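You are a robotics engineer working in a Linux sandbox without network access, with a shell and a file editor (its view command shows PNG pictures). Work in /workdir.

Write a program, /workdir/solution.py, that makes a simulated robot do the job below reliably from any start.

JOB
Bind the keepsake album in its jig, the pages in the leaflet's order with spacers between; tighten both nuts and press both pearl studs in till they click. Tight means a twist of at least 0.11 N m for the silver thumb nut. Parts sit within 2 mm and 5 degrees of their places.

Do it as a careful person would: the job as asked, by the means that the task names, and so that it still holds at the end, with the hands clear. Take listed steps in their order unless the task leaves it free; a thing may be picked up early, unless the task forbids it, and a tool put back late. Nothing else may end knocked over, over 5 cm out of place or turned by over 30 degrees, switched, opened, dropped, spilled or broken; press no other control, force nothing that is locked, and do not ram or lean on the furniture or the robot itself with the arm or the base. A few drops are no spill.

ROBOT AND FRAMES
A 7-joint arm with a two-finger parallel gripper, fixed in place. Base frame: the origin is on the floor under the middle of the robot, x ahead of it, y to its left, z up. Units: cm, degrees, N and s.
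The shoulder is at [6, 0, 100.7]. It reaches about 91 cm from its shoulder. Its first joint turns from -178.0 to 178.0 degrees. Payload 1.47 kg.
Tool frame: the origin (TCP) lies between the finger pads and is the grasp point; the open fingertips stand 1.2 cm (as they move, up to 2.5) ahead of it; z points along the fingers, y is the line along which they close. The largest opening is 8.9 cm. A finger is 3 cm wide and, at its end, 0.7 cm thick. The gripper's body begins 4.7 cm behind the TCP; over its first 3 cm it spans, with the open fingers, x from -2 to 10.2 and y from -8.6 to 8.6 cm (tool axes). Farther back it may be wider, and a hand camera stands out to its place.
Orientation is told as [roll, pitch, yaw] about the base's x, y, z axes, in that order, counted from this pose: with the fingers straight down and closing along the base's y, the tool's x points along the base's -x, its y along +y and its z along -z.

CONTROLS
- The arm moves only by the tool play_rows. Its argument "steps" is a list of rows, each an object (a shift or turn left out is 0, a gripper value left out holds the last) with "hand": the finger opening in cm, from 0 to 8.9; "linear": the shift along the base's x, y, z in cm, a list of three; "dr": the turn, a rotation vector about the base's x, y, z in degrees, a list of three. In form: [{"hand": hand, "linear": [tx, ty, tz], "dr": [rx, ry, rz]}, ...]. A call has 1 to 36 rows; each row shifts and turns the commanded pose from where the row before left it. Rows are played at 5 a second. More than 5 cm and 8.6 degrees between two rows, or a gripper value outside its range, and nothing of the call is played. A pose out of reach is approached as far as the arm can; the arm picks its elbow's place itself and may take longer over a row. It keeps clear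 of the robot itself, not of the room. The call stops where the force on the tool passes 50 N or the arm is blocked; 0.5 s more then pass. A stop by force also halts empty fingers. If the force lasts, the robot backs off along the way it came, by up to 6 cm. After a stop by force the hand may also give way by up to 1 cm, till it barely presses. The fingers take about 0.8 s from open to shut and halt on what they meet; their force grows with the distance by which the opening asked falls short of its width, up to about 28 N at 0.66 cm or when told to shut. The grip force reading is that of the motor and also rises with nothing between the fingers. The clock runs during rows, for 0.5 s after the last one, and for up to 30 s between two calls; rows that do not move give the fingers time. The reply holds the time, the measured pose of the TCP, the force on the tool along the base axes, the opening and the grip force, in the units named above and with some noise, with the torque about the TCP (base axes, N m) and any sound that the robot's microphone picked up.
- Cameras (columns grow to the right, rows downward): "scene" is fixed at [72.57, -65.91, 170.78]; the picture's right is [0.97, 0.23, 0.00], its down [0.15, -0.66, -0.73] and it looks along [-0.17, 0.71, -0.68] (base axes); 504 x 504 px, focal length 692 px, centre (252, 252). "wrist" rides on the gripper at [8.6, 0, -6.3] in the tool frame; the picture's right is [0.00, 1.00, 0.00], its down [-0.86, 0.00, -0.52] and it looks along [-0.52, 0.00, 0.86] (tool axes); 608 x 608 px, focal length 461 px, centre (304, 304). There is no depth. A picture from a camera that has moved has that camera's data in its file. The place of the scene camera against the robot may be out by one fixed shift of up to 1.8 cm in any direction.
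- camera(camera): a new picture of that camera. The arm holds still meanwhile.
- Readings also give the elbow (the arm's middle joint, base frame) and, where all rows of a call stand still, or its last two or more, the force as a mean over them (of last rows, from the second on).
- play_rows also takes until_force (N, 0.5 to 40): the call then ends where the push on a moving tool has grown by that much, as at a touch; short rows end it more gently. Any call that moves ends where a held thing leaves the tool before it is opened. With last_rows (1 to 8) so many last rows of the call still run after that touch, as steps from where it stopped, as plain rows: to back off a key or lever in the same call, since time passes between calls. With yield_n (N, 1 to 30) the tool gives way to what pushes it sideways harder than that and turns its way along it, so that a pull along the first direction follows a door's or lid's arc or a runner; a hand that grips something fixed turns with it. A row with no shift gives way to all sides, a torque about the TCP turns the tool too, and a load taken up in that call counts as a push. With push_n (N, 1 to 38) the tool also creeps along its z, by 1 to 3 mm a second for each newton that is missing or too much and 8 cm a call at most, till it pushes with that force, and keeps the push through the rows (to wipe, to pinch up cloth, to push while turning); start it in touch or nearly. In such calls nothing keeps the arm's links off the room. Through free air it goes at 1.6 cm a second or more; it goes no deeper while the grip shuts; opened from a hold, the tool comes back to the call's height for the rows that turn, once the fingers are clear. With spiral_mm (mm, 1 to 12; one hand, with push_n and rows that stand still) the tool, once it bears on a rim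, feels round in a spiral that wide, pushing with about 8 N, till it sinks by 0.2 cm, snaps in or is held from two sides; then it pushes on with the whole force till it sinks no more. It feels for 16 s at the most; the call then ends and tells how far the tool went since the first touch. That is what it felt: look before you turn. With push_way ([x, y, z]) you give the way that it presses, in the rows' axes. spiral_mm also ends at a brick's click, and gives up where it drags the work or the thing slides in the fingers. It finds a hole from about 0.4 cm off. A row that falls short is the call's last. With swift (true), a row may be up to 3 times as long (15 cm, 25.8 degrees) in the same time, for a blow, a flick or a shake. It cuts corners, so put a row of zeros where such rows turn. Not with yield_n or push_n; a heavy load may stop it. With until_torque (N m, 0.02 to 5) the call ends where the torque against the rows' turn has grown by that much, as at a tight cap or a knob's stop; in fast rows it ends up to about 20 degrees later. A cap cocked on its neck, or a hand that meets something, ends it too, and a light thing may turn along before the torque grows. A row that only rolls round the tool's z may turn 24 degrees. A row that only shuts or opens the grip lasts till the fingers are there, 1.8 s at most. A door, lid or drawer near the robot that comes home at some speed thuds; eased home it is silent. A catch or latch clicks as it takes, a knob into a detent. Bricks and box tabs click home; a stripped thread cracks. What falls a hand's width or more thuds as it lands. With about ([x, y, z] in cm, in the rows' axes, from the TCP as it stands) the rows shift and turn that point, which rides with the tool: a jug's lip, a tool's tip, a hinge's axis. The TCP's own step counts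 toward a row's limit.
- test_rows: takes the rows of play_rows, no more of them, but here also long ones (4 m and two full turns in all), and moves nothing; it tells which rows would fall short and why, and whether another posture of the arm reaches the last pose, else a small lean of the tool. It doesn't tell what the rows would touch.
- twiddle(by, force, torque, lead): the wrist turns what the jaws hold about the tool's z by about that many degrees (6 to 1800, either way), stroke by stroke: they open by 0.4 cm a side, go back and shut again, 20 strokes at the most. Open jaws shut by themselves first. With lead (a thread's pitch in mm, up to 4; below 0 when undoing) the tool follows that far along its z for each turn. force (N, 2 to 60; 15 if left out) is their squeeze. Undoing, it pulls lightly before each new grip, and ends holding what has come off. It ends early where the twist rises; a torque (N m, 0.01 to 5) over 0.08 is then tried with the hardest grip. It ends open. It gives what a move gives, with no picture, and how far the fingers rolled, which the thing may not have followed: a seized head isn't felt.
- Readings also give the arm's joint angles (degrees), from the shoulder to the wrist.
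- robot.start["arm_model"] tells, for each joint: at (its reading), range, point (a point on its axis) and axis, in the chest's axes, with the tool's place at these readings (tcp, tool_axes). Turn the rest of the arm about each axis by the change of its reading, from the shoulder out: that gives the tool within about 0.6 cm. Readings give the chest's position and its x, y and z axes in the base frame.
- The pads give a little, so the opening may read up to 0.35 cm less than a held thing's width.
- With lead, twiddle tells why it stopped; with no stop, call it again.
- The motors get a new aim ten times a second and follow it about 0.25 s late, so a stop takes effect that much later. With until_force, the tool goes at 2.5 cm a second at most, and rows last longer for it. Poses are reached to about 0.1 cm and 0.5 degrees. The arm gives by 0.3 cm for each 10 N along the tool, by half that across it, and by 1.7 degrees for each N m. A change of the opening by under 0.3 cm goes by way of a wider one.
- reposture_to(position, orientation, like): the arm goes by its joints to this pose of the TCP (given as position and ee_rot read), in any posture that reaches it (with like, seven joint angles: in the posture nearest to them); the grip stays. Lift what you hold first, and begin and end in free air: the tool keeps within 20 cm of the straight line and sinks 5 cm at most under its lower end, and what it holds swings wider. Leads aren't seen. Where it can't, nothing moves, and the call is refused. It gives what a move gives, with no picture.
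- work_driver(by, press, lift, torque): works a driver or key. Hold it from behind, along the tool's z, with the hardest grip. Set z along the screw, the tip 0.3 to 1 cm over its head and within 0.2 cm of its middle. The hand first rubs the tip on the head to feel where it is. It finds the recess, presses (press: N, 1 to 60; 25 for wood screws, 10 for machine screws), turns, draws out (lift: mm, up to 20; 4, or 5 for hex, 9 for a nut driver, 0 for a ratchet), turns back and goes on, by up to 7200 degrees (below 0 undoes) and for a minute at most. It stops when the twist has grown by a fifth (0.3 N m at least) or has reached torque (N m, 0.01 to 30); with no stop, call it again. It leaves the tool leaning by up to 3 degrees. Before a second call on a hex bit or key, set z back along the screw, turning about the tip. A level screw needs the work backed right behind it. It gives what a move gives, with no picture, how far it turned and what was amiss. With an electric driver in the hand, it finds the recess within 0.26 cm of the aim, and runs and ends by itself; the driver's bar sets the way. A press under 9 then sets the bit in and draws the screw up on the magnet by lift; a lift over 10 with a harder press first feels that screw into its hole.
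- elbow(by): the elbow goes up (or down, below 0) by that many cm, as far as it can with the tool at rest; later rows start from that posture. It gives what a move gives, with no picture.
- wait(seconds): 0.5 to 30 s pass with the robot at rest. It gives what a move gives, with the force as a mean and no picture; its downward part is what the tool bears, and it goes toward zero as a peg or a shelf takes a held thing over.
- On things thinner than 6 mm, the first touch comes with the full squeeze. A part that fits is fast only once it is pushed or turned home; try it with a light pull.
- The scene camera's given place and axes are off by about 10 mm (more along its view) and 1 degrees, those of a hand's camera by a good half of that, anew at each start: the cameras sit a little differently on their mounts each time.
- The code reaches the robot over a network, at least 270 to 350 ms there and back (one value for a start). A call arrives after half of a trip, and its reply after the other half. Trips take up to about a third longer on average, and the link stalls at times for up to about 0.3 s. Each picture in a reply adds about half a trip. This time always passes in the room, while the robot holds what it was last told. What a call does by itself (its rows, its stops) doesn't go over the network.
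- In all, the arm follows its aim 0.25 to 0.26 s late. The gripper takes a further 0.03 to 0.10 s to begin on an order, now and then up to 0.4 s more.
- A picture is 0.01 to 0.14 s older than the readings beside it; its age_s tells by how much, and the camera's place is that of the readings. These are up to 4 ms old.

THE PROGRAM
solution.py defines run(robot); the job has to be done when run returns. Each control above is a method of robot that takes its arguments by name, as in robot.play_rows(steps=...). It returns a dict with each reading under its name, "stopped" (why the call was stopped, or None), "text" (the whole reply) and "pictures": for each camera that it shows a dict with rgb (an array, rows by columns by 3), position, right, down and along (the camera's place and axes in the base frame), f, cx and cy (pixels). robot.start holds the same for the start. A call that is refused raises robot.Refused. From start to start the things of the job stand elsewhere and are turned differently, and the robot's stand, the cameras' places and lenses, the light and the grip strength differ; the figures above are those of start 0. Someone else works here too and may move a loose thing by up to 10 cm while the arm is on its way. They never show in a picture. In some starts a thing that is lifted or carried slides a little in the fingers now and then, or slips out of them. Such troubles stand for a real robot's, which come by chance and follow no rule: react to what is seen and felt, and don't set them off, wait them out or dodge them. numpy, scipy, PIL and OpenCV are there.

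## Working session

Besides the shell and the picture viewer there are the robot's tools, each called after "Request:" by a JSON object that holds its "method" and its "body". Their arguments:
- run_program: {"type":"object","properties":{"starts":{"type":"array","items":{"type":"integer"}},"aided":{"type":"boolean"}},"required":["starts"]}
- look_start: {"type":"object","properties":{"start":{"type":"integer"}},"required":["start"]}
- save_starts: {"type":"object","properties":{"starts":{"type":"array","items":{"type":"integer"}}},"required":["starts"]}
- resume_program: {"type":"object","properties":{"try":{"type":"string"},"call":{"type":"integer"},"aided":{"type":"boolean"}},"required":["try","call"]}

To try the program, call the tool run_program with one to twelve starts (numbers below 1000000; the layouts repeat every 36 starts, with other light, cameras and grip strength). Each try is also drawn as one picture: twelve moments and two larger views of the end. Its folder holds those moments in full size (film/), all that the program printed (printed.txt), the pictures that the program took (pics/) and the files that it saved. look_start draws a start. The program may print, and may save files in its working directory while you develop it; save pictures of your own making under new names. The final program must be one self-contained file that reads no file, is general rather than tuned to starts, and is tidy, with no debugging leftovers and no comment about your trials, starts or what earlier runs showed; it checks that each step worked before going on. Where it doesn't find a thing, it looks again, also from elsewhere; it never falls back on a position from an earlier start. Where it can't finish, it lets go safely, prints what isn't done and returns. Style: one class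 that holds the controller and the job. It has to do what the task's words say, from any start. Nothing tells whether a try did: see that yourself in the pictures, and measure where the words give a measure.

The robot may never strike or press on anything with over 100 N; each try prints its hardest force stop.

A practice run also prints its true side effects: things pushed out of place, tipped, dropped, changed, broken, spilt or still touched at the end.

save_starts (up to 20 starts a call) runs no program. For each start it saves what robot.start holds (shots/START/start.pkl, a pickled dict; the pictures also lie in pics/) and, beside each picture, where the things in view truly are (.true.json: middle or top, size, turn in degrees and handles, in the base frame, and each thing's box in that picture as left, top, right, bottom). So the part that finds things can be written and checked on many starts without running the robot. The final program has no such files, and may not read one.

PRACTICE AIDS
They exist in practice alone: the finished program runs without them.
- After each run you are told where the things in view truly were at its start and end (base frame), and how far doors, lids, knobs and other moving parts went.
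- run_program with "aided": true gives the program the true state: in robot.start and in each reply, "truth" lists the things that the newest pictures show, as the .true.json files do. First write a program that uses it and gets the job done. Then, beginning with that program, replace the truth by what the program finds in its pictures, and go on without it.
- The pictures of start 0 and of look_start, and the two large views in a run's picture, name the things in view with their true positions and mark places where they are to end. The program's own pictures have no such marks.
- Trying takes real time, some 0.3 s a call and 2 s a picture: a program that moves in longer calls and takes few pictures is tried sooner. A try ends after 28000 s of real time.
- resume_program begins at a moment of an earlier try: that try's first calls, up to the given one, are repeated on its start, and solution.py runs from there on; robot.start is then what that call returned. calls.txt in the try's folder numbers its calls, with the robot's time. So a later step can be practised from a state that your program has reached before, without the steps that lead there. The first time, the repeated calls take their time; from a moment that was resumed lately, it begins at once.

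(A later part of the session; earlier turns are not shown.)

```bash
cd /workdir; cat src/38_rounds.py src/40_stock.py
```

```text
    # ---------------------------------------------------------------- finding nuts and studs

    @staticmethod
    def unhidden(kind, points, ray):
        """Which points of a round part its own body leaves in sight along a ray."""
        steps = points[:, None] + np.arange(0.1, 1.9, 0.12)[:, None] * ray
        radii, heights = kind.profile.T
        body = np.interp(steps[..., 2], 0.97 * heights + np.arange(len(heights)) * 1e-4, radii, 0, 0)
        return (length(steps[..., :2]) > body - 0.02).all(1)

    def contour(self, kind, ray):
        """Evenly spread points on a round part's rims and outline as seen along a ray, with normals."""
        radius, height, outward, upward = kind.meridian.T
        cosine = -upward * ray[2] / np.maximum(outward * length(ray[:2]), 1e-9)
        grazed = np.tile((abs(cosine) < 1) & (outward > 0.1), 2)
        azimuth = np.arctan2(ray[1], ray[0]) + np.outer((-1, 1), np.arccos(np.clip(cosine, -1, 1))).ravel()
        spokes = np.c_[np.cos(azimuth), np.sin(azimuth), 0 * azimuth]
        radius, height, outward, upward = np.tile(kind.meridian, (2, 1)).T[..., None]
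        points = np.r_[kind.rims, (radius * spokes + height * Z)[grazed]]
        normals = np.r_[unit(np.cross(np.cross(Z, kind.rims), ray)), (outward * spokes + upward * Z)[grazed]]
        seen = self.unhidden(kind, points, ray)
        points, normals = points[seen], normals[seen]
        crowded = np.tril(length(np.cross(points[:, None] - points, ray)) < 0.07, -1)
        keep = np.ones(len(points), bool)
        for index in np.flatnonzero(crowded.any(1)):
            keep[index] = not (crowded[index] & keep).any()
        return points[keep], normals[keep]

    def round_edges(self, view, kind, frame, reach):
        """Searches across a round part's contour for its edges; returns what plate_edges does."""
        eye = view.camera[:3, 3]
        ray = unit(local(frame, eye))
        points, normals = self.contour(kind, ray)
        stride = length(frame[:3, 3] - eye) / view.focal / 2
        offsets = np.arange(-round(reach / stride) - 4, round(reach / stride) + 5) * stride
        lines = carry(frame, points[:, None] + normals[:, None] * offsets[:, None])
        slope = length(gaussian_filter1d(np.sqrt(self.sample(view, view.rgb, lines)), 1.2, 1, order=1))
        best = (slope * np.exp(-(offsets / reach) ** 2)).argmax(1)
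        near = slope ** 4 * (abs(np.arange(len(offsets)) - best[:, None]) <= 3) + 1e-12
        seen = carry(frame, points + normals * (near @ offsets / near.sum(1))[:, None])
        planes = unit(np.cross(seen - eye, np.cross(ray, normals) @ frame[:3, :3].T))
        sides = (bearing(self.project(view, seen) - self.project(view, frame[:3, 3])) // 90 % 4).astype(int)
        found = slope[np.arange(len(points)), best] > 0.1
        usable = self.shown(view, lines[:, 3:-3]).all(1)
        return [column[usable] for column in (points, planes, 0 * points + eye, sides, 0.0 * sides, found)]

    def round_guesses(self, view, kind, place):
        """Poses of a round part near a place, scored by edges and by brass, the likeliest first."""
        def pick(image, points):
            pixels = (self.project(view, points)[:, None] + shifts[:, None]).round().astype(int)
            return image[tuple(np.clip(pixels, 0, len(image) - 1).T[::-1])].T

        slopes = cv2.Sobel(view.colour, -1, 1, 0, scale=1 / 8) + 1j * cv2.Sobel(view.colour, -1, 0, 1, scale=1 / 8)
        grain = (slopes ** 2).sum(2) / ((abs(slopes) ** 2).sum(2) + 0.035 ** 2)
        brass = np.clip((-view.colour[..., 1] - 0.45) / 0.3, 0, 1) * view.clear
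        scale, ray = view.focal / local(view.camera, place)[2], unit(view.camera[:3, 3] - place)
        shifts, guesses = lattice(*[np.arange(-7, 8) * max(1, round(0.07 * scale))] * 2), []
        for slant in range(0, 181, 12):
            own_ray = turn(Y * slant) @ Z
            rolls = np.linspace(0, 360, int(28 * own_ray[0]) + 1, endpoint=False)
            frames = [pose(turn(ray * roll) @ turn(swing(Z, ray)) @ turn(-Y * slant), place) for roll in rolls]
            points, normals = self.contour(kind, own_ray)
            skin = kind.skin[self.unhidden(kind, kind.skin, own_ray)]
            golden = (skin[:, 2] > kind.brass[0]) & (skin[:, 2] < kind.brass[1])
            points, beside, skin = (np.array([carry(frame, spots) for frame in frames])
                                    for spots in (points, points + 0.1 * normals, skin))
            across = unit(self.project(view, beside) - self.project(view, points)) @ (1, -1j)
            edges = ((pick(grain, points) * across[:, None] ** 2).real - 0.3) * pick(view.clear, points)
            scores = edges.sum(2) + 40 * np.where(golden, pick(brass, skin) - 0.4, -pick(brass, skin)).mean(2)
            guesses += [(row.max(), moved(frame, view.camera[:3, :2] @ shifts[row.argmax()] / scale))
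                        for row, frame in zip(scores, frames)]
        return sorted(guesses, key=lambda guess: -guess[0])

    def bare_table(self, view):
        """Marks the pixels that show the table top."""
        bare = (self.likeness(view.colour, TABLE_COLOUR, 0.05) * view.clear > 0.5) & (view.colour[..., 2] > 4)
        return cv2.morphologyEx(np.uint8(bare), cv2.MORPH_OPEN, np.ones((13, 13)))

    def small_things(self, view, around, radius):
        """The kinds and places of compact silver or brass spots around a point, the plainest first."""
        scale, plane, bare = 10, moved(self.jig, around - self.jig[:3, 3]), self.bare_table(view)
        if not bare.any():
            return []
        free = cv2.fillConvexPoly(0 * view.clear, cv2.convexHull(cv2.findNonZero(bare)), 1)
        free *= cv2.erode(view.clear, np.ones((5, 5)))
        plates = [box(part.frame, *part.kind.spans) for part in self.parts if part.kind.flat]
        for solid in self.fixtures["leaflet"] + self.fixtures["jig"] + plates if around[2] < self.table + 4 else ():
            self.blank(view, free, solid)
        colour, free = (self.flatten(view, image, plane, (radius, radius), scale) for image in (view.colour, free))
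        red, blue, light = cv2.split(colour)
        lines = [cv2.line(np.zeros((31, 31), np.uint8), (k, 0), (30 - k, 30), 1) for k in range(0, 30, 5)]
        lines += [line.T[::-1].copy() for line in lines]
        bluer, yellower, greyer = (
            np.min([cv2.morphologyEx(image, cv2.MORPH_TOPHAT, line) for line in lines], 0) * (free > 0.99)
            for image in (blue, -blue, -red))
        silver = np.clip(np.maximum(bluer - 0.02, greyer - 0.3) / 0.08, 0, 1) * (np.hypot(red, blue) < 0.16)
        brass = (np.clip((yellower - 0.03) / 0.12, 0, 1) * (blue + 0.55 * red < -0.16)
                 * (light > np.median(view.colour[bare > 0, 2]) - 0.75))
        silver, brass = (cv2.GaussianBlur(image, (0, 0), 0.5 * scale) for image in (silver, brass))
        ground = sum(self.likeness(colour, *tone) for tone in ((TABLE_COLOUR, 0.07), (BROWN, 0.2), (COVER.colour, 0.3)))
        strength = (silver + brass) * (cv2.blur(ground, (45, 45)) > 0.3)
        peaks = np.argwhere((strength == cv2.dilate(strength, np.ones((19, 19)))) & (strength > 0.08))
        return [(STUD if brass[row, column] > 0.045 else NUT,
                 carry(plane, (column / scale - radius, row / scale - radius, 0)))
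                for row, column in sorted(peaks, key=lambda peak: -strength[tuple(peak)])]

    def changes(self, before, after, plane, radius):
        """The compact places on a plane where two views from the same pose differ, the plainest first."""
        scale, near = 10, np.ones((3, 3))
        old, new = (self.flatten(view, view.colour * np.float32((2, 2, 1)), plane, (radius, radius), scale)
                    for view in (before, after))
        shown = cv2.erode(self.flatten(after, before.clear * after.clear, plane, (radius, radius), scale), np.ones((15, 15)))
        new -= np.median((new - old)[shown > 0.99], 0)
        excess = np.maximum(np.maximum(new - cv2.dilate(old, near), cv2.erode(old, near) - new), 0)
        strength = cv2.GaussianBlur(np.minimum(length(excess), 0.25) * (shown > 0.99), (0, 0), 0.5 * scale)
        strength = cv2.morphologyEx(strength, cv2.MORPH_TOPHAT, np.ones((45, 45)))
        peaks = np.argwhere((strength == cv2.dilate(strength, np.ones((25, 25)))) & (strength > 0.06))
        return [carry(plane, (column / scale - radius, row / scale - radius, 0))
                for row, column in sorted(peaks, key=lambda peak: -strength[tuple(peak)])]

    def confirm_round(self, views, around):
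        """The kind and pose of the nut or stud that two views show near a point, or None."""
        def nearest(places, point, reach):
            return min((place for place in places if length(place - point) < reach), default=point,
                       key=lambda place: length(place - point))

        seen = [[place for _, place in self.small_things(view, around, 5)] for view in views]
        spots = [nearest(places, nearest(chain(*seen), around, 3), 1.5) for places in seen]
        return self.fit_round(views, spots) or self.fit_round(views, [around, around])

    def fit_round(self, views, spots):
        """The kind and pose of the nut or stud that each of two views shows by its spot, or None."""
        pairs = []
        for kind in (NUT, STUD):
            firsts, seconds = (self.round_guesses(view, kind, spot) for view, spot in zip(views, spots))
            axes = np.array([frame[:3, 2] for _, frame in seconds])
            for score, frame in firsts[:40]:
                other_score, other = seconds[np.argmax(angle(axes, frame[:3, 2]) < 15)]
                pairs.append((score + other_score, kind, frame, other))
        for score, kind, *frames in sorted(pairs, key=lambda pair: -pair[0])[:3]:
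            eyes = np.array([view.camera[:3, 3] for view in views])
            rays = unit(np.array([frame[:3, 3] for frame in frames]) - eyes)
            frame = pose(frames[0][:3, :3], crossing(eyes, eyes + rays))
            frame, share = self.fit(views, kind, frame, (0.25, 0.15, 0.1), (0.1, 0.1, 9, 0, 0, 0))
            if angle(frame[:3, 2], Z) < 26:
                standing = pose(place=carry(frame, 0.4 * Z) - 0.4 * Z)
                standing, other_share = self.fit(views, kind, standing, (0.2, 0.1), (99, 99, 99, 0, 0, 0))
                if other_share > share - 0.15:
                    foot = standing[2, 3] + kind.spans[2][0] - self.table
                    error = min(foot, foot - SPACER_REST.size[2], key=abs)
                    frame = moved(standing, -error * (abs(error) < 0.25) * rays.sum(0) / rays[:, 2].sum())
                    share = other_share
            if score > 15 and share > 0.6 and 0.1 < frame[2, 3] - self.table < 7:
                return kind, frame
        return None

    # ---------------------------------------------------------------- taking stock

    def look_at(self, target, distance, leans=(31, 20, 40, 10, 50, 0, 60), pixel=(0, -20)):
        """A picture of a point from the first side that the hand can safely get to, or None."""
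        obstacles, ahead = self.obstacles(), bearing(self.jig[:3, 0]) - 90
        for farther, lean, side in product((0, 5, 10), leans, (0, -30, 30, -60, 60)):
            tool = self.looking(target, distance + farther, self.tool_axes(ahead + side, lean), pixel)
            if (self.reaches(tool) and self.clearance(tool, WIDE_OPEN, obstacles) > 1.5
                    and self.clearance(tool, 0, obstacles) > 0.5 and self.travel(tool, WIDE_OPEN)):
                return self.snap()
        return None

    def read_leaflet(self):
        for distance, leans in ((46, (62, 56, 50)), (52, (56, 50, 44)), (40, (64, 58, 52))):
            view = self.look_at(carry(self.jig, (2, 16, 11)), distance, leans)
            sheet = view and self.spot_leaflet(view)
            order = sheet is not None and self.page_order(view, sheet)
            if order:
                self.fixtures["leaflet"] = [box(sheet, 21.1, (-15.6, 15), (-19, 0.2))]
                return order
        raise Unfinished("the leaflet could not be read")

    def loose(self, kind):
        return [part for part in self.parts if part.kind is kind and not part.done]

    def placed(self, kind):
        return [part for part in self.parts if part.kind is kind and part.done]

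    def survey(self, wanted=None, aside=(0, 0)):
        """Looks over the table: all of it, or until a part of the wanted kind turns up."""
        for x, y, distance in SURVEY:
            if not self.loose(wanted):
                self.take_stock(carry(self.jig, (x + aside[0], y + aside[1], 0)), distance)

    def take_stock(self, spot, distance=32):
        """Looks down on a spot and notes the parts, the rests and the bare table around it."""
        spot = np.r_[spot[:2], self.table]
        view = self.look_at(spot, distance)
        if view is None:
            return
        top = self.album[:3, 3] + Z * max([part.frame[2, 3] - self.table for part in self.parts if part.done] + [1])
        areas = [(spot + 1.5 * Z, 26)] + [(top + 0.7 * Z, 7)] * int(length(top - spot) < 15)
        for kind, (middle, radius) in product((SPACER, COVER, *PAGES), areas):
            if kind is SPACER or not self.placed(kind):
                for frame in self.spot_plates(view, kind, middle, radius):
                    if not self.threaded(kind, frame) and (kind is not SPACER or frame[2, 3] < middle[2] + 2.5):
                        self.enter(kind, frame, view)
        for kind, place in self.small_things(view, spot + 0.9 * Z, 26):
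            self.enter(kind, pose(place=place), view)
        for cover in self.placed(COVER):
            for kind, place in self.small_things(view, cover.frame[:3, 3] + 0.8 * Z, 6):
                x, y, _ = local(cover.frame, place)
                if max(abs(x) - PAGE_LENGTH / 2, abs(y) - PAGE_WIDTH / 2, 1 - np.hypot(abs(x) - POST_X, y - POST_Y)) < 0:
                    self.enter(kind, pose(place=place), view)
        for rest, kinds in ((SPACER_REST, [SPACER]), (PAGE_REST, PAGES)):
            places = [part.frame[:3, 3] for kind in kinds for part in self.loose(kind)]
            if rest.name not in self.fixtures and len(places) > 3 and length(np.mean(places, 0) - spot) < 18:
                self.note_rest(view, rest, np.mean(places, 0), 23)
        bare = self.flatten(view, self.bare_table(view), self.jig, MAP_HALF, MAP_SCALE)
        self.tabletop |= cv2.morphologyEx(bare, cv2.MORPH_CLOSE, np.ones((9, 9)))

    def note_rest(self, view, rest, around, radius):
        """Notes a rest and its rails, if the picture shows it within a radius of a point."""
        for frame in self.spot_plates(view, rest, np.r_[around[:2], self.table + 0.8], radius)[:1]:
            frame = pose(turn(Z * bearing(frame[:3, 0])), (*frame[:2, 3], self.table + 0.8))
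            self.fixtures[rest.name] = [box(frame, *rest.spans)] + [
                box(frame @ shift(x), 0.4, rest.width / 2, (0, 0.8)) for x in rest.rails]

    def threaded(self, kind, frame):
        """Whether a plate at this pose has both posts through its holes."""
        holes = local(self.album, carry(frame, [(x, y, 0) for x, y, _ in kind.holes[:2]]))
        return (length(np.c_[abs(holes[:, 0]) - POST_X, holes[:, 1] - POST_Y]) < 0.5).all()

    def enter(self, kind, frame, view):
        """Notes a part that was seen, unless it is known from a better view."""
        pixel = self.project(view, frame[:3, 3])
        seen = Record(kind=kind, frame=frame, doubt=length(pixel - view.centre), done=False, grip=None)
        for part in self.parts:
            apart = length(self.project(view, part.frame[:3, 3]) - pixel)
            if (part.kind is kind and not part.done and (kind is not SPACER or apart < 18) if kind.flat
                    else not part.kind.flat and apart < 20):
                if seen.doubt < part.doubt and not part.done:
                    vars(part).update(vars(seen))
                return
        if kind.flat or self.misses(seen) < 3:
            self.parts.append(seen)

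    def misses(self, part):
        """How often a close look has found nothing where this part seems to be."""
        return sum(kind is part.kind and length(place - part.frame[:3, 3]) < 1.5 for kind, place in self.missed)

    def take_overview(self):
        """Keeps a picture of the album and the table around it, with the places of the nuts and studs."""
        view = self.look_at(self.jig[:3, 3], OVERVIEW_DISTANCE)
        self.overview = view and (view, [part.frame[:3, 3] for part in self.parts if not part.kind.flat])

    def note_changes(self, kind):
        """Notes a fallen nut or stud at each place where something has turned up since the overview."""
        before, known = self.overview
        if self.travel(before.tool, WIDE_OPEN):
            view, cover = self.snap(), self.placed(COVER)[0].frame
            eye = view.camera[:3, 3]
            for place in self.changes(before, view, moved(self.jig, 0.9 * Z), 26)[:4]:
                raised = eye + (place - eye) * (eye[2] - cover[2, 3] - 0.8) / (eye[2] - place[2])
                place = raised if (abs(local(cover, raised)) < COVER.size / 2 + Z).all() else place
                if all(length(self.project(view, place) - self.project(view, other)) > 12 for other in known):
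                    self.enter(kind, pose(place=place), view)

    def lose(self, part):
        """Forgets where a part was, and looks for it around there."""
        self.parts = [other for other in self.parts if other is not part]
        self.take_stock(part.frame[:3, 3])
        if self.overview:
            self.note_changes(part.kind)

    def miss(self, part):
        """Notes that a part could not be had at its place, and looks for it anew."""
        self.missed.append((part.kind, part.frame[:3, 3]))
        self.lose(part)

    def examine(self, part):
        """Takes a close look at a part, and tells whether it is there."""
        place, kind = part.frame[:3, 3], part.kind
        if kind.flat:
            view = self.look_at(place, 22)
            found, frame = kind, view and self.confirm_plate([view], kind, part.frame)
        else:
            views = [self.look_at(place, 19, pixel=(aside, -60)) for aside in (-170, 170)]
            found, frame = all(views) and self.confirm_round(views, place) or (kind, None)
        others = self.placed(found) + [other for other in self.loose(found) if other.doubt < part.doubt == np.inf]
        if frame is None or any(length((other.frame - frame)[:3, 3]) < (0.3 if kind.flat else 0.9) for other in others):
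            self.miss(part)
            return False
        part.kind, part.frame, part.doubt = found, frame, 0
        self.parts = [other for other in self.parts if other is part or other.done or other.kind is not part.kind
                      or length((other.frame - frame)[:3, 3]) > 0.8]
        return found is kind

    def from_jig(self, part):
        """How far a part lies from the jig and the album."""
        return gap([box(part.frame, *part.kind.spans)], [box(self.jig, 7.6, 4.1, (0, 8))])

    def find(self, kind):
        """The next loose part of a kind: a fallen one, or else the handiest. If none is known, it searches."""
        def rank(part):
            misses, fallen = self.misses(part), self.from_jig(part) < 0.3 or part.doubt == np.inf
            return misses - 4 * fallen, length(part.frame[:3, 3] - SHOULDER)

        for aside in ((0, 0), (-5, 6), (5, -6)):
            self.survey(kind, aside)
        if not self.loose(kind):
            raise Unfinished(f"no {kind.name} was found")
        return min(self.loose(kind), key=rank)
```

```bash
cd /workdir; cat src/45_pick.py | head -230
```

```text
    # ---------------------------------------------------------------- picking up

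    def ease_to(self, goal, heights, touch=2.5):
        """Comes down on a pose by stages, making good the arm's lag; tells whether it was stopped."""
        return any(self.play([self.corrected(moved(goal, height * Z))], step=0.2, rest=2, until_force=touch)
                   for height in heights)

    def plate_pinches(self, part):
        """Ways to pinch a plate across its width, square to it or with the fingertips level.

        Each way is its cost, its depth and the tool's pose.
        """
        kind, roll = part.kind, np.degrees(np.arcsin(part.frame[2, 1]))
        offsets = (0, 0.8, -0.8, 1.6, -1.6, 2.5, 3.5) + (-2.5, -3.5, 4.7, -4.7) * (kind is SPACER)
        for slant, side in product((roll,) if kind is SPACER or abs(roll) < 3 else (0, roll), (0, 180)):
            stand = nudge(part.frame, (-slant, 0, 0, 0, 0, 0))
            slant = abs(slant) * (kind is not SPACER)
            stand = nudge(stand, (0, 0, side, 0, 0, -kind.width / 2 * np.sin(np.radians(slant))))
            for lean in (0, 7, -7, 14, -14, 22, -22, 30, 38, 46, 53, 58):
                axes = self.tool_axes(0, lean)
                for offset, depth in product(offsets, (0.55, 0.45, 0.35, 0.28, 0.2, 0.14)):
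                    tips = (offset, 0, FINGER_HALF_WIDTH * abs(axes[2, 0]) - depth)
                    yield (abs(lean) / 10 + 0.7 * abs(offset) + slant / 4 - 5 * depth, depth,
                           stand @ pose(axes, tips - self.fingertip(kind.width) * axes[:, 2]))

    def round_pinches(self, part):
        """Ways to pinch a nut or a stud, best those across its axis that let it be stood upright."""
        axis, bite = part.frame[:3, 2], 0.4 if part.kind is NUT else 0.24
        for yaw in range(0, 360, 15) if abs(axis[2]) > 0.99 else bearing(axis) + np.arange(0, 360, 30):
            slant = abs((turn(Z * -yaw) @ axis)[1]) * (abs(axis[2]) <= 0.99)
            pitch = bearing((turn(Z * -yaw) @ axis)[[2, 0]]) if axis[2] < 0.99 else 0
            for lean in {np.clip(pitch, -22, 56), -20, -10, 0, 10, 20, 30, 40, 48, 56}:
                askew = (lean - pitch + 180) % 360 - 180
                left = abs(askew - np.clip(askew, -22, 56))
                axes = self.tool_axes(yaw, lean)
                for offset, share in product((0, 0.5, -0.5, 0.9, -0.9, 1.15, -1.15), (1, 0.75, 0.5)):
                    middle = (offset, 0, self.fingertip(part.kind.width) - share * bite)
                    yield (left / 4 + abs(askew) / 20 + abs(offset) - 3 * share + 60 * (slant > 0.01) + 20 * slant,
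                           share * bite + 0.2, pose(axes, part.frame[:3, 3] - axes @ middle))

    def failures(self, tool):
        """How often a pinch like this one has come to nothing."""
        return sum((abs(tool - other) < (0.3, 0.3, 0.3, 1.2)).all() for other in self.failed_pinches)

    def choose_pinch(self, part, suits=None):
        """The best pinch that is in reach and clear of other things, and whose grip suits, or None."""
        def cost(way):
            return way[0] - way[2][:3, 1] @ self.tool[:3, 1] / 4 + 1.5 * self.failures(way[2])

        obstacles, width, unsuitable = self.obstacles(part), part.kind.width, set()
        near = [solid for solid in obstacles if gap([box(part.frame, *part.kind.spans)], [solid]) < 4] or obstacles
        ways = self.plate_pinches(part) if part.kind.flat else self.round_pinches(part)
        for _, depth, tool in sorted(ways, key=cost):
            grip, raised = np.linalg.inv(tool) @ part.frame, moved(tool, 3 * Z)
            key = tuple(grip[:3, 0 if part.kind.flat else 2:].round(2).flat)
            if (key in unsuitable or gap(self.finger_boxes(tool, width), near) < 0.05
                    or not (self.reaches(tool) and self.reaches(raised, 0.3))):
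                continue
            for opening in (width + 1.2, width + 0.7):
                hand = self.hand_boxes(tool, opening)
                if gap(hand[:6], obstacles) > 0.05 and gap(hand[6:] + self.hand_boxes(raised, opening), obstacles) > 0.5:
                    if suits is None or suits(grip):
                        return Record(tool=tool, opening=opening, depth=depth)
                    unsuitable.add(key)
                    break
        return None

    def last_look(self, part):
        """The pose of a part that still lies under the hand, or None."""
        view = self.snap()
        if part.kind.flat:
            return self.confirm_plate([view], part.kind, part.frame)
        frame, share = self.fit([view], part.kind, part.frame, (0.2, 0.1), (1, 1, 9, 20, 20, 20))
        return part.frame if share > 0.5 and length(frame[:3, 3] - part.frame[:3, 3]) < 0.15 else None

    def pick(self, part, suits=None):
        """Picks a part up in a way that suits, after a last look from just above it.

        A part that has eluded that look before, but was found there again, is hidden and taken unseen.
        Returns None if there is no such way, else whether the part came along.
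        """
        plan = self.choose_pinch(part, suits)
        if plan is None:
            return None
        hovers = (moved(plan.tool, up * Z - back * plan.tool[:3, 2]) for up, back in ((6, 0), (3, 3), (3, 0)))
        if not any(self.reaches(hover, 0.3) and self.travel(hover, plan.opening) for hover in hovers):
            self.failed_pinches.append(plan.tool)
            return None
        frame = self.last_look(part)
        if frame is None and not part.doubt and self.misses(part) > 1:
            frame = part.frame
        if frame is None:
            self.failed_pinches.append(plan.tool)
            self.miss(part)
            return False
        part.frame, part.doubt = frame, 0
        pinch = self.choose_pinch(part, suits)
        if not pinch or length(turn_between(plan.tool, pinch.tool)) > 25 or length((plan.tool - pinch.tool)[:3, 3]) > 3:
            return False
        if not self.grip_at(part, pinch):
            self.failed_pinches.append(pinch.tool)
        return self.held is part

    def grip_at(self, part, pinch):
        """Comes down, shuts the fingers and lifts; tells whether the part came along.

        A page that lies flat is pinched gently, with the fingertips pressed onto what it lies on.
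        """
        pressed, width = moved(pinch.tool, -0.3 * Z), part.kind.width
        others = [box(other.frame, *other.kind.spans) for other in self.parts if other is not part]
        shallow = pinch.depth < SHALLOW and gap(self.finger_boxes(pressed, width + 0.75), others) > 0
        opening = width + 0.75 if shallow else pinch.opening
        self.play([moved(pinch.tool, 3 * Z), moved(pinch.tool, 1.6 * Z)], hand=opening, step=1.5, rest=2)
        if self.ease_to(pinch.tool, (1.0, 0)) and not shallow:
            self.play([moved(self.tool, 0.08 * Z)])
        if self.tool[2, 3] - pinch.tool[2, 3] < pinch.depth - 0.08 * (not shallow):
            if shallow:
                self.play([self.corrected(moved(pinch.tool, -0.6 * Z))], step=0.2, rest=3)
            self.set_hand(width - 0.45 if shallow else max(0, width - 1.5))
            self.held, self.pinched_at, part.grip = part, pinch.tool, np.linalg.inv(self.tool) @ part.frame
        part.doubt = np.inf
        by_posts = gap([box(part.frame, *part.kind.spans)], self.fixtures["posts"]) < 0.3
        self.play([moved(self.tool if shallow else self.aim, 0.6 * Z)], step=0.3, rest=0)
        self.play([moved(self.aim, (POST_TOP if by_posts else 2.4) * Z)], step=1.2)
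        return self.holding()

    def holding(self):
        """Whether the part is still between the fingers; if not, it is taken to lie under them."""
        part = self.held
        if part is None:
            return False
        if "left the tool" in str(self.reading["stopped"]):
            self.play([], rest=3)
        if not max(0.9 * part.kind.width - 0.35, self.asked + 0.12) < self.reading["opening"] < 1.1 * part.kind.width + 0.05:
            part.frame, self.held = self.tool @ part.grip, None
            part.frame[2, 3] = min(part.frame[2, 3], self.table + 1.5)
            self.set_hand(part.kind.width + 0.7)
        return self.held is not None

    def measure_grip(self):
        """Finds how the held part lies in the fingers, if need be in another light; tells whether it could."""
        if self.see_grip():
            return True
        start = self.aim
        seen = self.travel(nudge(moved(start, 4 * Z), (0, 12, 25, 0, 0, 0))) and self.holding() and self.see_grip()
        return self.travel(start) and self.holding() and seen

    def see_grip(self):
        """Fits the held part to a new picture; tells whether it fitted."""
        part, view = self.held, self.snap()
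        guess = self.tool @ part.grip
        if part.kind.flat:
            stiffness = (2 if part.kind is SPACER else 0.1, 0.05, 0, 0, 0, 0)
            fits = (self.fit([view], part.kind, guess @ shift(slip), (0.8, 0.5, 0.25, 0.12), stiffness)
                    for slip in (0, 1, -1, 2, -2))
        else:
            guesses = [guess] + [frame for _, frame in self.round_guesses(view, part.kind, guess[:3, 3])[:2]]
            fits = (self.fit([view], part.kind, self.squared(frame), (0.2, 0.12, 0.08), (9, 0.3, 9, 9, 9, 9))
                    for frame in guesses)
        support = 0.7
        for frame, share in fits:
            if share > support:
                part.grip, support = np.linalg.inv(self.tool) @ frame, share
            if support > 0.82:
                break
        return support > 0.7

    def squared(self, frame):
        """A round part's pose with its axis square to the fingers' closing, which is then its y."""
        closing = self.tool[:3, 1]
        across = unit(np.cross(closing, frame[:3, 2]))
        return pose(np.c_[across, closing, np.cross(across, closing)], frame[:3, 3])

    # ---------------------------------------------------------------- putting down

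    def let_go(self, rise=5.0):
        """Opens the fingers a little and rises; returns the part."""
        part, self.held = self.held, None
        part.frame = self.tool @ part.grip
        self.set_hand(min(self.reading["opening"], part.kind.width) + 0.85)
        self.play([moved(self.aim, 1.0 * Z), moved(self.aim, rise * Z)], step=1.5, rest=2)
        return part

    def on_table(self, points):
        cells = ((local(self.jig, points)[:, :2] + MAP_HALF) * MAP_SCALE).round().astype(int)
        return self.tabletop[tuple(np.clip(cells[:, ::-1], 0, np.subtract(self.tabletop.shape, 1)).T)].all()

    def inside_table(self, point):
        """How far a point lies inside the table's outline."""
        cell = (local(self.jig, point)[:2] + MAP_HALF) * MAP_SCALE
        return cv2.pointPolygonTest(cv2.convexHull(cv2.findNonZero(self.tabletop)), tuple(cell), True) / MAP_SCALE

    def rail_places(self, part):
        """Tool poses that lay the held page on a pair of free rails, where it can be pinched deeply."""
        frames = []
        for rest in (rest for rest in (PAGE_REST, SPACER_REST) if rest.name in self.fixtures):
            board = self.fixtures[rest.name][0]
            top = pose(turn(Z * bearing(board[:3, 0])), (*board[:2, 3], self.table + RAIL_TOP + part.kind.size[2]))
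            frames += [nudge(top, (0, 0, yaw, x, y, 0)) for x, y, yaw in
                       product(np.reshape(rest.rails, (-1, 2)).mean(1), range(-8, 9, 2), (0, 180))]
        obstacles = self.obstacles()
        for frame in sorted(frames, key=lambda frame: length((frame - self.tool)[:3, 3])):
            tool = frame @ np.linalg.inv(part.grip)
            if (self.reaches(tool) and self.reaches(moved(tool, 3 * Z))
                    and gap([box(frame, 6, 3.8, (0, 1))] + self.hand_boxes(tool, part.kind.width + 1.2), obstacles) > 0.1
                    and self.choose_pinch(Record(kind=part.kind, frame=frame))):
                yield tool

    def resting_places(self, part):
        """Tool poses that set the held part on free table, as nearly upright as the hand allows."""
        kind, (x, _, z), obstacles = part.kind, part.grip[:3, 2], self.obstacles()[1:]
        pitch = bearing(np.array([-z, x]))
        lean, ahead = np.clip(pitch, -21, 56), bearing(self.jig[:3, 0])
        next_leans = (0,) if abs(pitch - lean) < 20 else (0, 54)
        body = corners(box(np.eye(4), *kind.spans)) if kind.flat else np.r_[kind.rims, kind.skin]
        spots = sorted(lattice(range(-28, 40, 2), range(-16, 9, 2), range(-210, 31, 30)),
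                       key=lambda spot: length((spot - (0, -10, -60)) * (1, 1, 0.04)))
        for margin, (x, y, side) in product((1.5, 0.3), spots):
            place, tool = carry(self.jig, (x, y, 0)), pose(self.tool_axes(ahead + side, lean))
            yaw = bearing((tool @ part.grip)[:3, 0]) if kind.flat else ahead + side
            room = box(pose(turn(Z * yaw), place), kind.spans[0] + margin, kind.width / 2 + margin + 0.5, (0, 2))
            if not self.on_table(corners(room)) or gap([room], obstacles) < 0:
                continue
            fingers = np.concatenate([corners(solid) for solid in self.finger_boxes(tool, kind.width)])
            lowest = np.r_[carry(tool @ part.grip, body), fingers][:, 2].min()
            tool[:3, 3] = place - (*(tool @ part.grip)[:2, 3], lowest - 0.06)
            later = [pose(axes, place + Z - self.fingertip(kind.width) * axes[:, 2] + axes[2, 0] * Z)
                     for axes in (self.tool_axes(ahead + side, other) for other in next_leans)]
            if all(self.reaches(other) and self.reaches(moved(other, 6 * Z))
```

```bash
cd /workdir; cat src/45_pick.py | tail -n +231
```

```text
                   and gap(self.hand_boxes(other, kind.width + 1.2), obstacles) > margin / 1.5
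                   for other in [tool] + later):
                yield tool

    def put_down(self):
        """Sets the held part down on free rails or table, else where it lay or right below; tells if it did."""
        on_rails = self.rail_places(self.held) if any(self.held.kind is kind for kind in PAGES) else ()
        for tool in chain(islice(on_rails, 2), islice(self.resting_places(self.held), 3), [self.pinched_at]):
            if self.travel(moved(tool, 3 * Z)) or not self.holding():
                break
        else:
            tool = moved(self.tool, (self.table + 2 - self.tool[2, 3]) * Z)
        if not self.holding():
            return False
        self.ease_to(tool, (0.8, 0))
        self.let_go()
        return True

    # ---------------------------------------------------------------- things that no pinch can take

    def slide_rest(self, way):
        """Slides the emptied page rest over the table by one of its rails; tells whether it did."""
        solids = self.fixtures[PAGE_REST.name]
        for rail in solids[2:4]:
            frame = pose(turn(Z * bearing(rail[:3, 1])), carry(rail, (0, -0.25, 1)))
            pinch = self.choose_pinch(Record(kind=RAIL, frame=frame))
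            if pinch and self.travel(moved(pinch.tool, 3 * Z), pinch.opening) and not self.ease_to(pinch.tool, (1, 0)):
                self.set_hand(0)
                start, gripped = self.tool, self.reading["opening"] > 0.3
                self.play([moved(self.aim, way * gripped)], step=0.5, rest=2, until_force=10)
                way = (self.tool - start)[:3, 3] * (1, 1, 0)
                self.fixtures[PAGE_REST.name] = [moved(solid, way) for solid in solids]
                self.set_hand(pinch.opening)
                self.play([moved(self.aim, 4 * Z)], step=1.5)
                return gripped
        return False

    def make_room(self, part):
        """Slides the emptied page rest away from a plate that lies by it; tells whether it did."""
        rest = self.fixtures.get(PAGE_REST.name)
        if not rest or self.rest_home is not None or gap([box(part.frame, *part.kind.spans)], rest) > 5:
            return False
        others = [solid for solid in self.obstacles(part)[1:] if not any(solid is own for own in rest)]
        outward = part.frame[:3, 3] - SHOULDER
        for way in sorted(lattice((0, -2, -4), (-4, -6, -8), (0,)) @ self.jig[:3, :3].T, key=outward.dot):
            room = gap([moved(rest[0], way), moved(rest[0], way / 2)], others)
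            if self.inside_table(rest[0][:3, 3] + way) > 4 and room > min(1, gap(rest[:1], others) - 0.1):
                self.rest_home = rest[0][:3, 3]
                return self.slide_rest(way)
        return False

    def restore_rest(self):
        """Slides the page rest back to where it stood, and looks for it anew where the fingers miss it."""
        for _ in range(4 if self.rest_home is not None else 0):
            place = self.fixtures[PAGE_REST.name][0][:3, 3]
            if length(self.rest_home - place) < 1:
                self.rest_home = None
                return
            view = not self.slide_rest(self.rest_home - place) and self.look_at(place, 40)
            if view:
                self.note_rest(view, PAGE_REST, place, 10)

    def tiptoe(self, place, heading, lean, opening):
        """The pose that leans along a heading, with the fingers' lowest corners on both sides of a place."""
        axes = self.tool_axes(heading + 180, lean)
        return pose(axes, place - axes @ (-FINGER_HALF_WIDTH, 0, self.fingertip(opening)))

    def swivels(self, part, obstacles):
        """Ways to turn a plate lengthwise toward the robot, each as its cost and the tool's poses."""
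        ahead, half = bearing(part.frame[:3, 3] - SHOULDER), part.kind.width / 2
        for side, skew, offset, last in product((0, 180), (44, 34), (0, 1.5), (20, 8)):
            frame = nudge(part.frame, (0, 0, side, 0, 0, 0))
            off = (bearing(frame[:3, 0]) - ahead + 180) % 360 - 180
            sense = np.sign(off)
            stagger = sense * half * np.tan(np.radians(skew))
            edges = carry(frame, [(stagger - offset, half, 0), (-stagger - offset, -half, 0)])
            spin = pose(turn(Z * (sense * (FORK_SKEW - last) - off)), edges.mean(0)) @ shift(*-edges.mean(0))
            room = min(gap([box(spin @ frame, *part.kind.spans)], obstacles[1:]), 0.5)
            headings = np.linspace(ahead + off - sense * skew, ahead - sense * last, 14)
            for depth, lean in product((0.6, 0.35, 0.25), (30, 38, 46, 54)) if 50 - last < abs(off) < 105 else ():
                pivot = np.r_[edges.mean(0)[:2], max(edges[:, 2].min() - depth, self.table + 0.04)]
                yield (abs(off) / 20 - room - last / 20 - 5 * depth + lean / 50,
                       [self.tiptoe(pivot, heading, lean, FORK_OPENING) for heading in headings])

    def swivel(self, part):
        """Turns a plate where it lies, between open fingers that stand astride it askew."""
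        obstacles, body = self.obstacles(part), [box(part.frame, *part.kind.spans)]
        for _, tools in sorted(self.swivels(part, obstacles), key=lambda way: way[0]):
            above = moved(tools[0], 2.5 * Z)
            if (all(self.reaches(tool, 0.3) for tool in (tools[0], tools[-1], above))
                    and self.clearance(tools[0], FORK_OPENING, body) > 0.05
                    and all(self.clearance(tool, FORK_OPENING, obstacles) > 0.03 for tool in tools)):
                if not self.travel(above, FORK_OPENING):
                    return False
                self.ease_to(tools[0], (1.0, 0))
                self.play([self.corrected(tool) for tool in tools[1:]])
                self.set_hand(WIDE_OPEN)
                self.play([moved(self.tool, Z), moved(self.tool, 3 * Z)], step=1.5)
                return True
        return False

    def hook(self, part):
        """Draws a plate toward the robot, with the shut fingertips behind its far edge."""
        obstacles = self.obstacles(part)
        near = np.sign(((SHOULDER - part.frame[:3, 3]) * (1, 1, 0)) @ part.frame[:3, :3])
        for x, depth, lean in product((3, 4.3, 0), (0.33, 0.22), (30, 38, 46, 54, 58)):
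            edge = carry(part.frame, (near[0] * x, -near[1] * part.kind.width / 2, -depth))
            out = unit((edge - SHOULDER) * (1, 1, 0))
            tool = self.tiptoe(edge + 0.55 * out, bearing(out), lean, 0)
            hand = self.hand_boxes(tool, 0) + self.hand_boxes(moved(tool, -HOOK_PULL * out), 0)
            if self.reaches(tool, 0.2) and gap(hand, obstacles) > 0.03 and self.travel(moved(tool, 2.5 * Z), 0):
                self.ease_to(tool, (1.0, 0))
                self.play([moved(self.aim, -HOOK_PULL * out)], step=0.4, until_force=6)
                self.play([moved(self.tool, 0.4 * out + Z), moved(self.tool, 4 * Z)], step=1.5)
                return True
        return False

    def drags(self, part, obstacles):
        """Ways to shift a plate along one of its sides to a freer place: cost, own direction and shift."""
        kind, (x, y, _) = part.kind, part.frame[:3, 3]
        album = self.fixtures["posts"] + [box(other.frame, *other.kind.spans) for other in self.parts if other.done]
        landed = pose(turn(Z * bearing(part.frame[:3, 0])), (x, y, self.table + kind.size[2]))
        light = [solid for other in (LEAFLET, PAGE_REST, SPACER_REST) for solid in self.fixtures.get(other.name, ())]
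        at_first = gap([box(landed, *kind.spans)], light)
        for ahead, far in product((X, -X, Y, -Y), (2, 3, 4.5, 6, 8)):
            way = far * landed[:3, :3] @ ahead
            gaps = [gap([box(moved(part.frame, share * way), *kind.spans)], album) for share in (0, 0.15, 0.4, 0.7)]
            end = box(moved(landed, way), *kind.spans[:2], 9)
            if (min(gaps[1:]) > min(gaps[0], 0) - 0.15 and self.inside_table(end[:3, 3]) > 3
                    and gap([box(moved(landed, way), *kind.spans)], light) > min(0.3, at_first - 0.05)):
                fingers = box(moved(landed, way), 2, kind.width / 2 + 1.2, 9)
                room = sum(np.clip(gap([solid], obstacles[1:]), -2, 1) for solid in (end, fingers))
                yield far / 4 - room - length((end - self.album)[:2, 3]) / 5, ahead, way

    def catches(self, part, ahead):
        """Ways to set fingertips behind a plate's edge or ornament, or on its face: cost, opening and pose.

        The fingertips are shut, or else one finger of the open hand pushes with its back or its side.
        """
        edge, across = -ahead * part.kind.size / 2, np.cross(Z, ahead) * (part.kind.size / 2 + 0.3)
        spots = [(2 * abs(share), edge - 0.3 * ahead + share * across - 0.15 * Z) for share in (0, 0.5, -0.5, 1, -1)]
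        spots += [(6, edge + ahead)] + [(0.5, BUTTON_Y * Y - 1.2 * ahead)] * bool(part.kind.spans[2][1] * ahead[1])
        stands = (np.eye(3), part.frame[:3, :3].T @ turn(Z * bearing(part.frame[:3, 0])))
        for stand, lean, yaw, side in product(stands, (0, 20, 40), (0, 90, 180, 270), (0, 1, -1)):
            axes, opening = stand @ self.tool_axes(yaw, lean), WIDE_OPEN * abs(side)
            faces = side * (opening / 2 + np.array([0, 0.7])) if side else (-0.7, 0.7)
            tips = lattice((-FINGER_HALF_WIDTH, FINGER_HALF_WIDTH), faces, (self.fingertip(opening),)) @ axes.T
            lowest = tips[tips[:, 2] < tips[:, 2].min() + 0.15]
            front = lowest.mean(0) + ahead * np.ptp(lowest @ ahead) / 2
            if front @ ahead > max(tips @ ahead) - 0.2 and side * axes[:, 1] @ ahead > -0.5:
                for cost, spot in spots:
                    yield (cost + lean / 40 + abs(side) / 2 - abs(axes[:, 1] @ ahead) / 4, opening,
                           part.frame @ pose(axes, spot - front))

    def drag(self, part):
        """Drags a plate to a freer place, with the fingertips lightly pressed down."""
        obstacles = self.obstacles(part)
        ways = [(cost + extra + 2 * self.failures(tool), opening, tool, way)
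                for cost, ahead, way in self.drags(part, obstacles) for extra, opening, tool in self.catches(part, ahead)]
        for _, opening, tool, way in sorted(ways, key=lambda way: way[0]):
            above, end = moved(tool, 3 * Z), moved(tool, way + min(0, self.table + 0.6 - part.frame[2, 3]) * Z)
            if (all(self.reaches(other) for other in (above, tool, end))
                    and all(self.clearance(other, opening, obstacles) > 0.03
                            for other in (tool, above, *self.sweep(tool, moved(tool, way))))
                    and all(gap(self.hand_boxes(other, opening)[2:], obstacles) > 0.2 for other in self.sweep(tool, end))
                    and self.travel(above, opening)):
                self.failed_pinches.append(tool)
                self.ease_to(tool, (1.5, 0.8, -0.4))
                self.play([moved(self.aim, way)], step=0.25, push_n=2, push_way=[0, 0, -1], until_force=10)
                self.play([moved(self.tool, Z), moved(self.tool, 6 * Z)], step=1.5)
                return True
        return False

    def bring_near(self, part):
        """Shifts a plate that no pinch can take, and looks for the part again."""
        means = [self.drag] * part.kind.flat
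        if part.kind.width == PAGE_WIDTH and self.from_jig(part) > 2:
            means = [self.make_room] * (part.kind is COVER) + [self.swivel, self.hook, self.drag]
        if any(shift_by(part) for shift_by in means):
            self.lose(part)
        else:
            self.miss(part)

    def rearrange(self, part):
        """Deals with a part that offers no suitable grip: by a closer look around it, or by shifting it."""
        body = [box(part.frame, *part.kind.spans)]
        doubtful = [part] if part.doubt else [
            other for other in self.parts
            if other.doubt and not other.done and gap([box(other.frame, *other.kind.spans)], body) < 1.5]
        for other in doubtful:
            self.examine(other)
        if not doubtful:
            picked = self.pick(part)
            if picked:
                self.measure_grip()
                self.put_down()
            elif picked is None:
                self.bring_near(part)

    def fetch(self, kind, suits):
        """Gets a part of this kind into the fingers with a grip that suits, shifting it first if need be."""
        for _ in range(20):
            part = self.find(kind)
            if (part.doubt == np.inf or part.doubt and not kind.flat) and not self.examine(part):
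                continue
            picked = self.pick(part, suits)
            if picked:
                return part
            if picked is None:
                self.rearrange(part)
        raise Unfinished(f"a {kind.name} could not be picked up")
```

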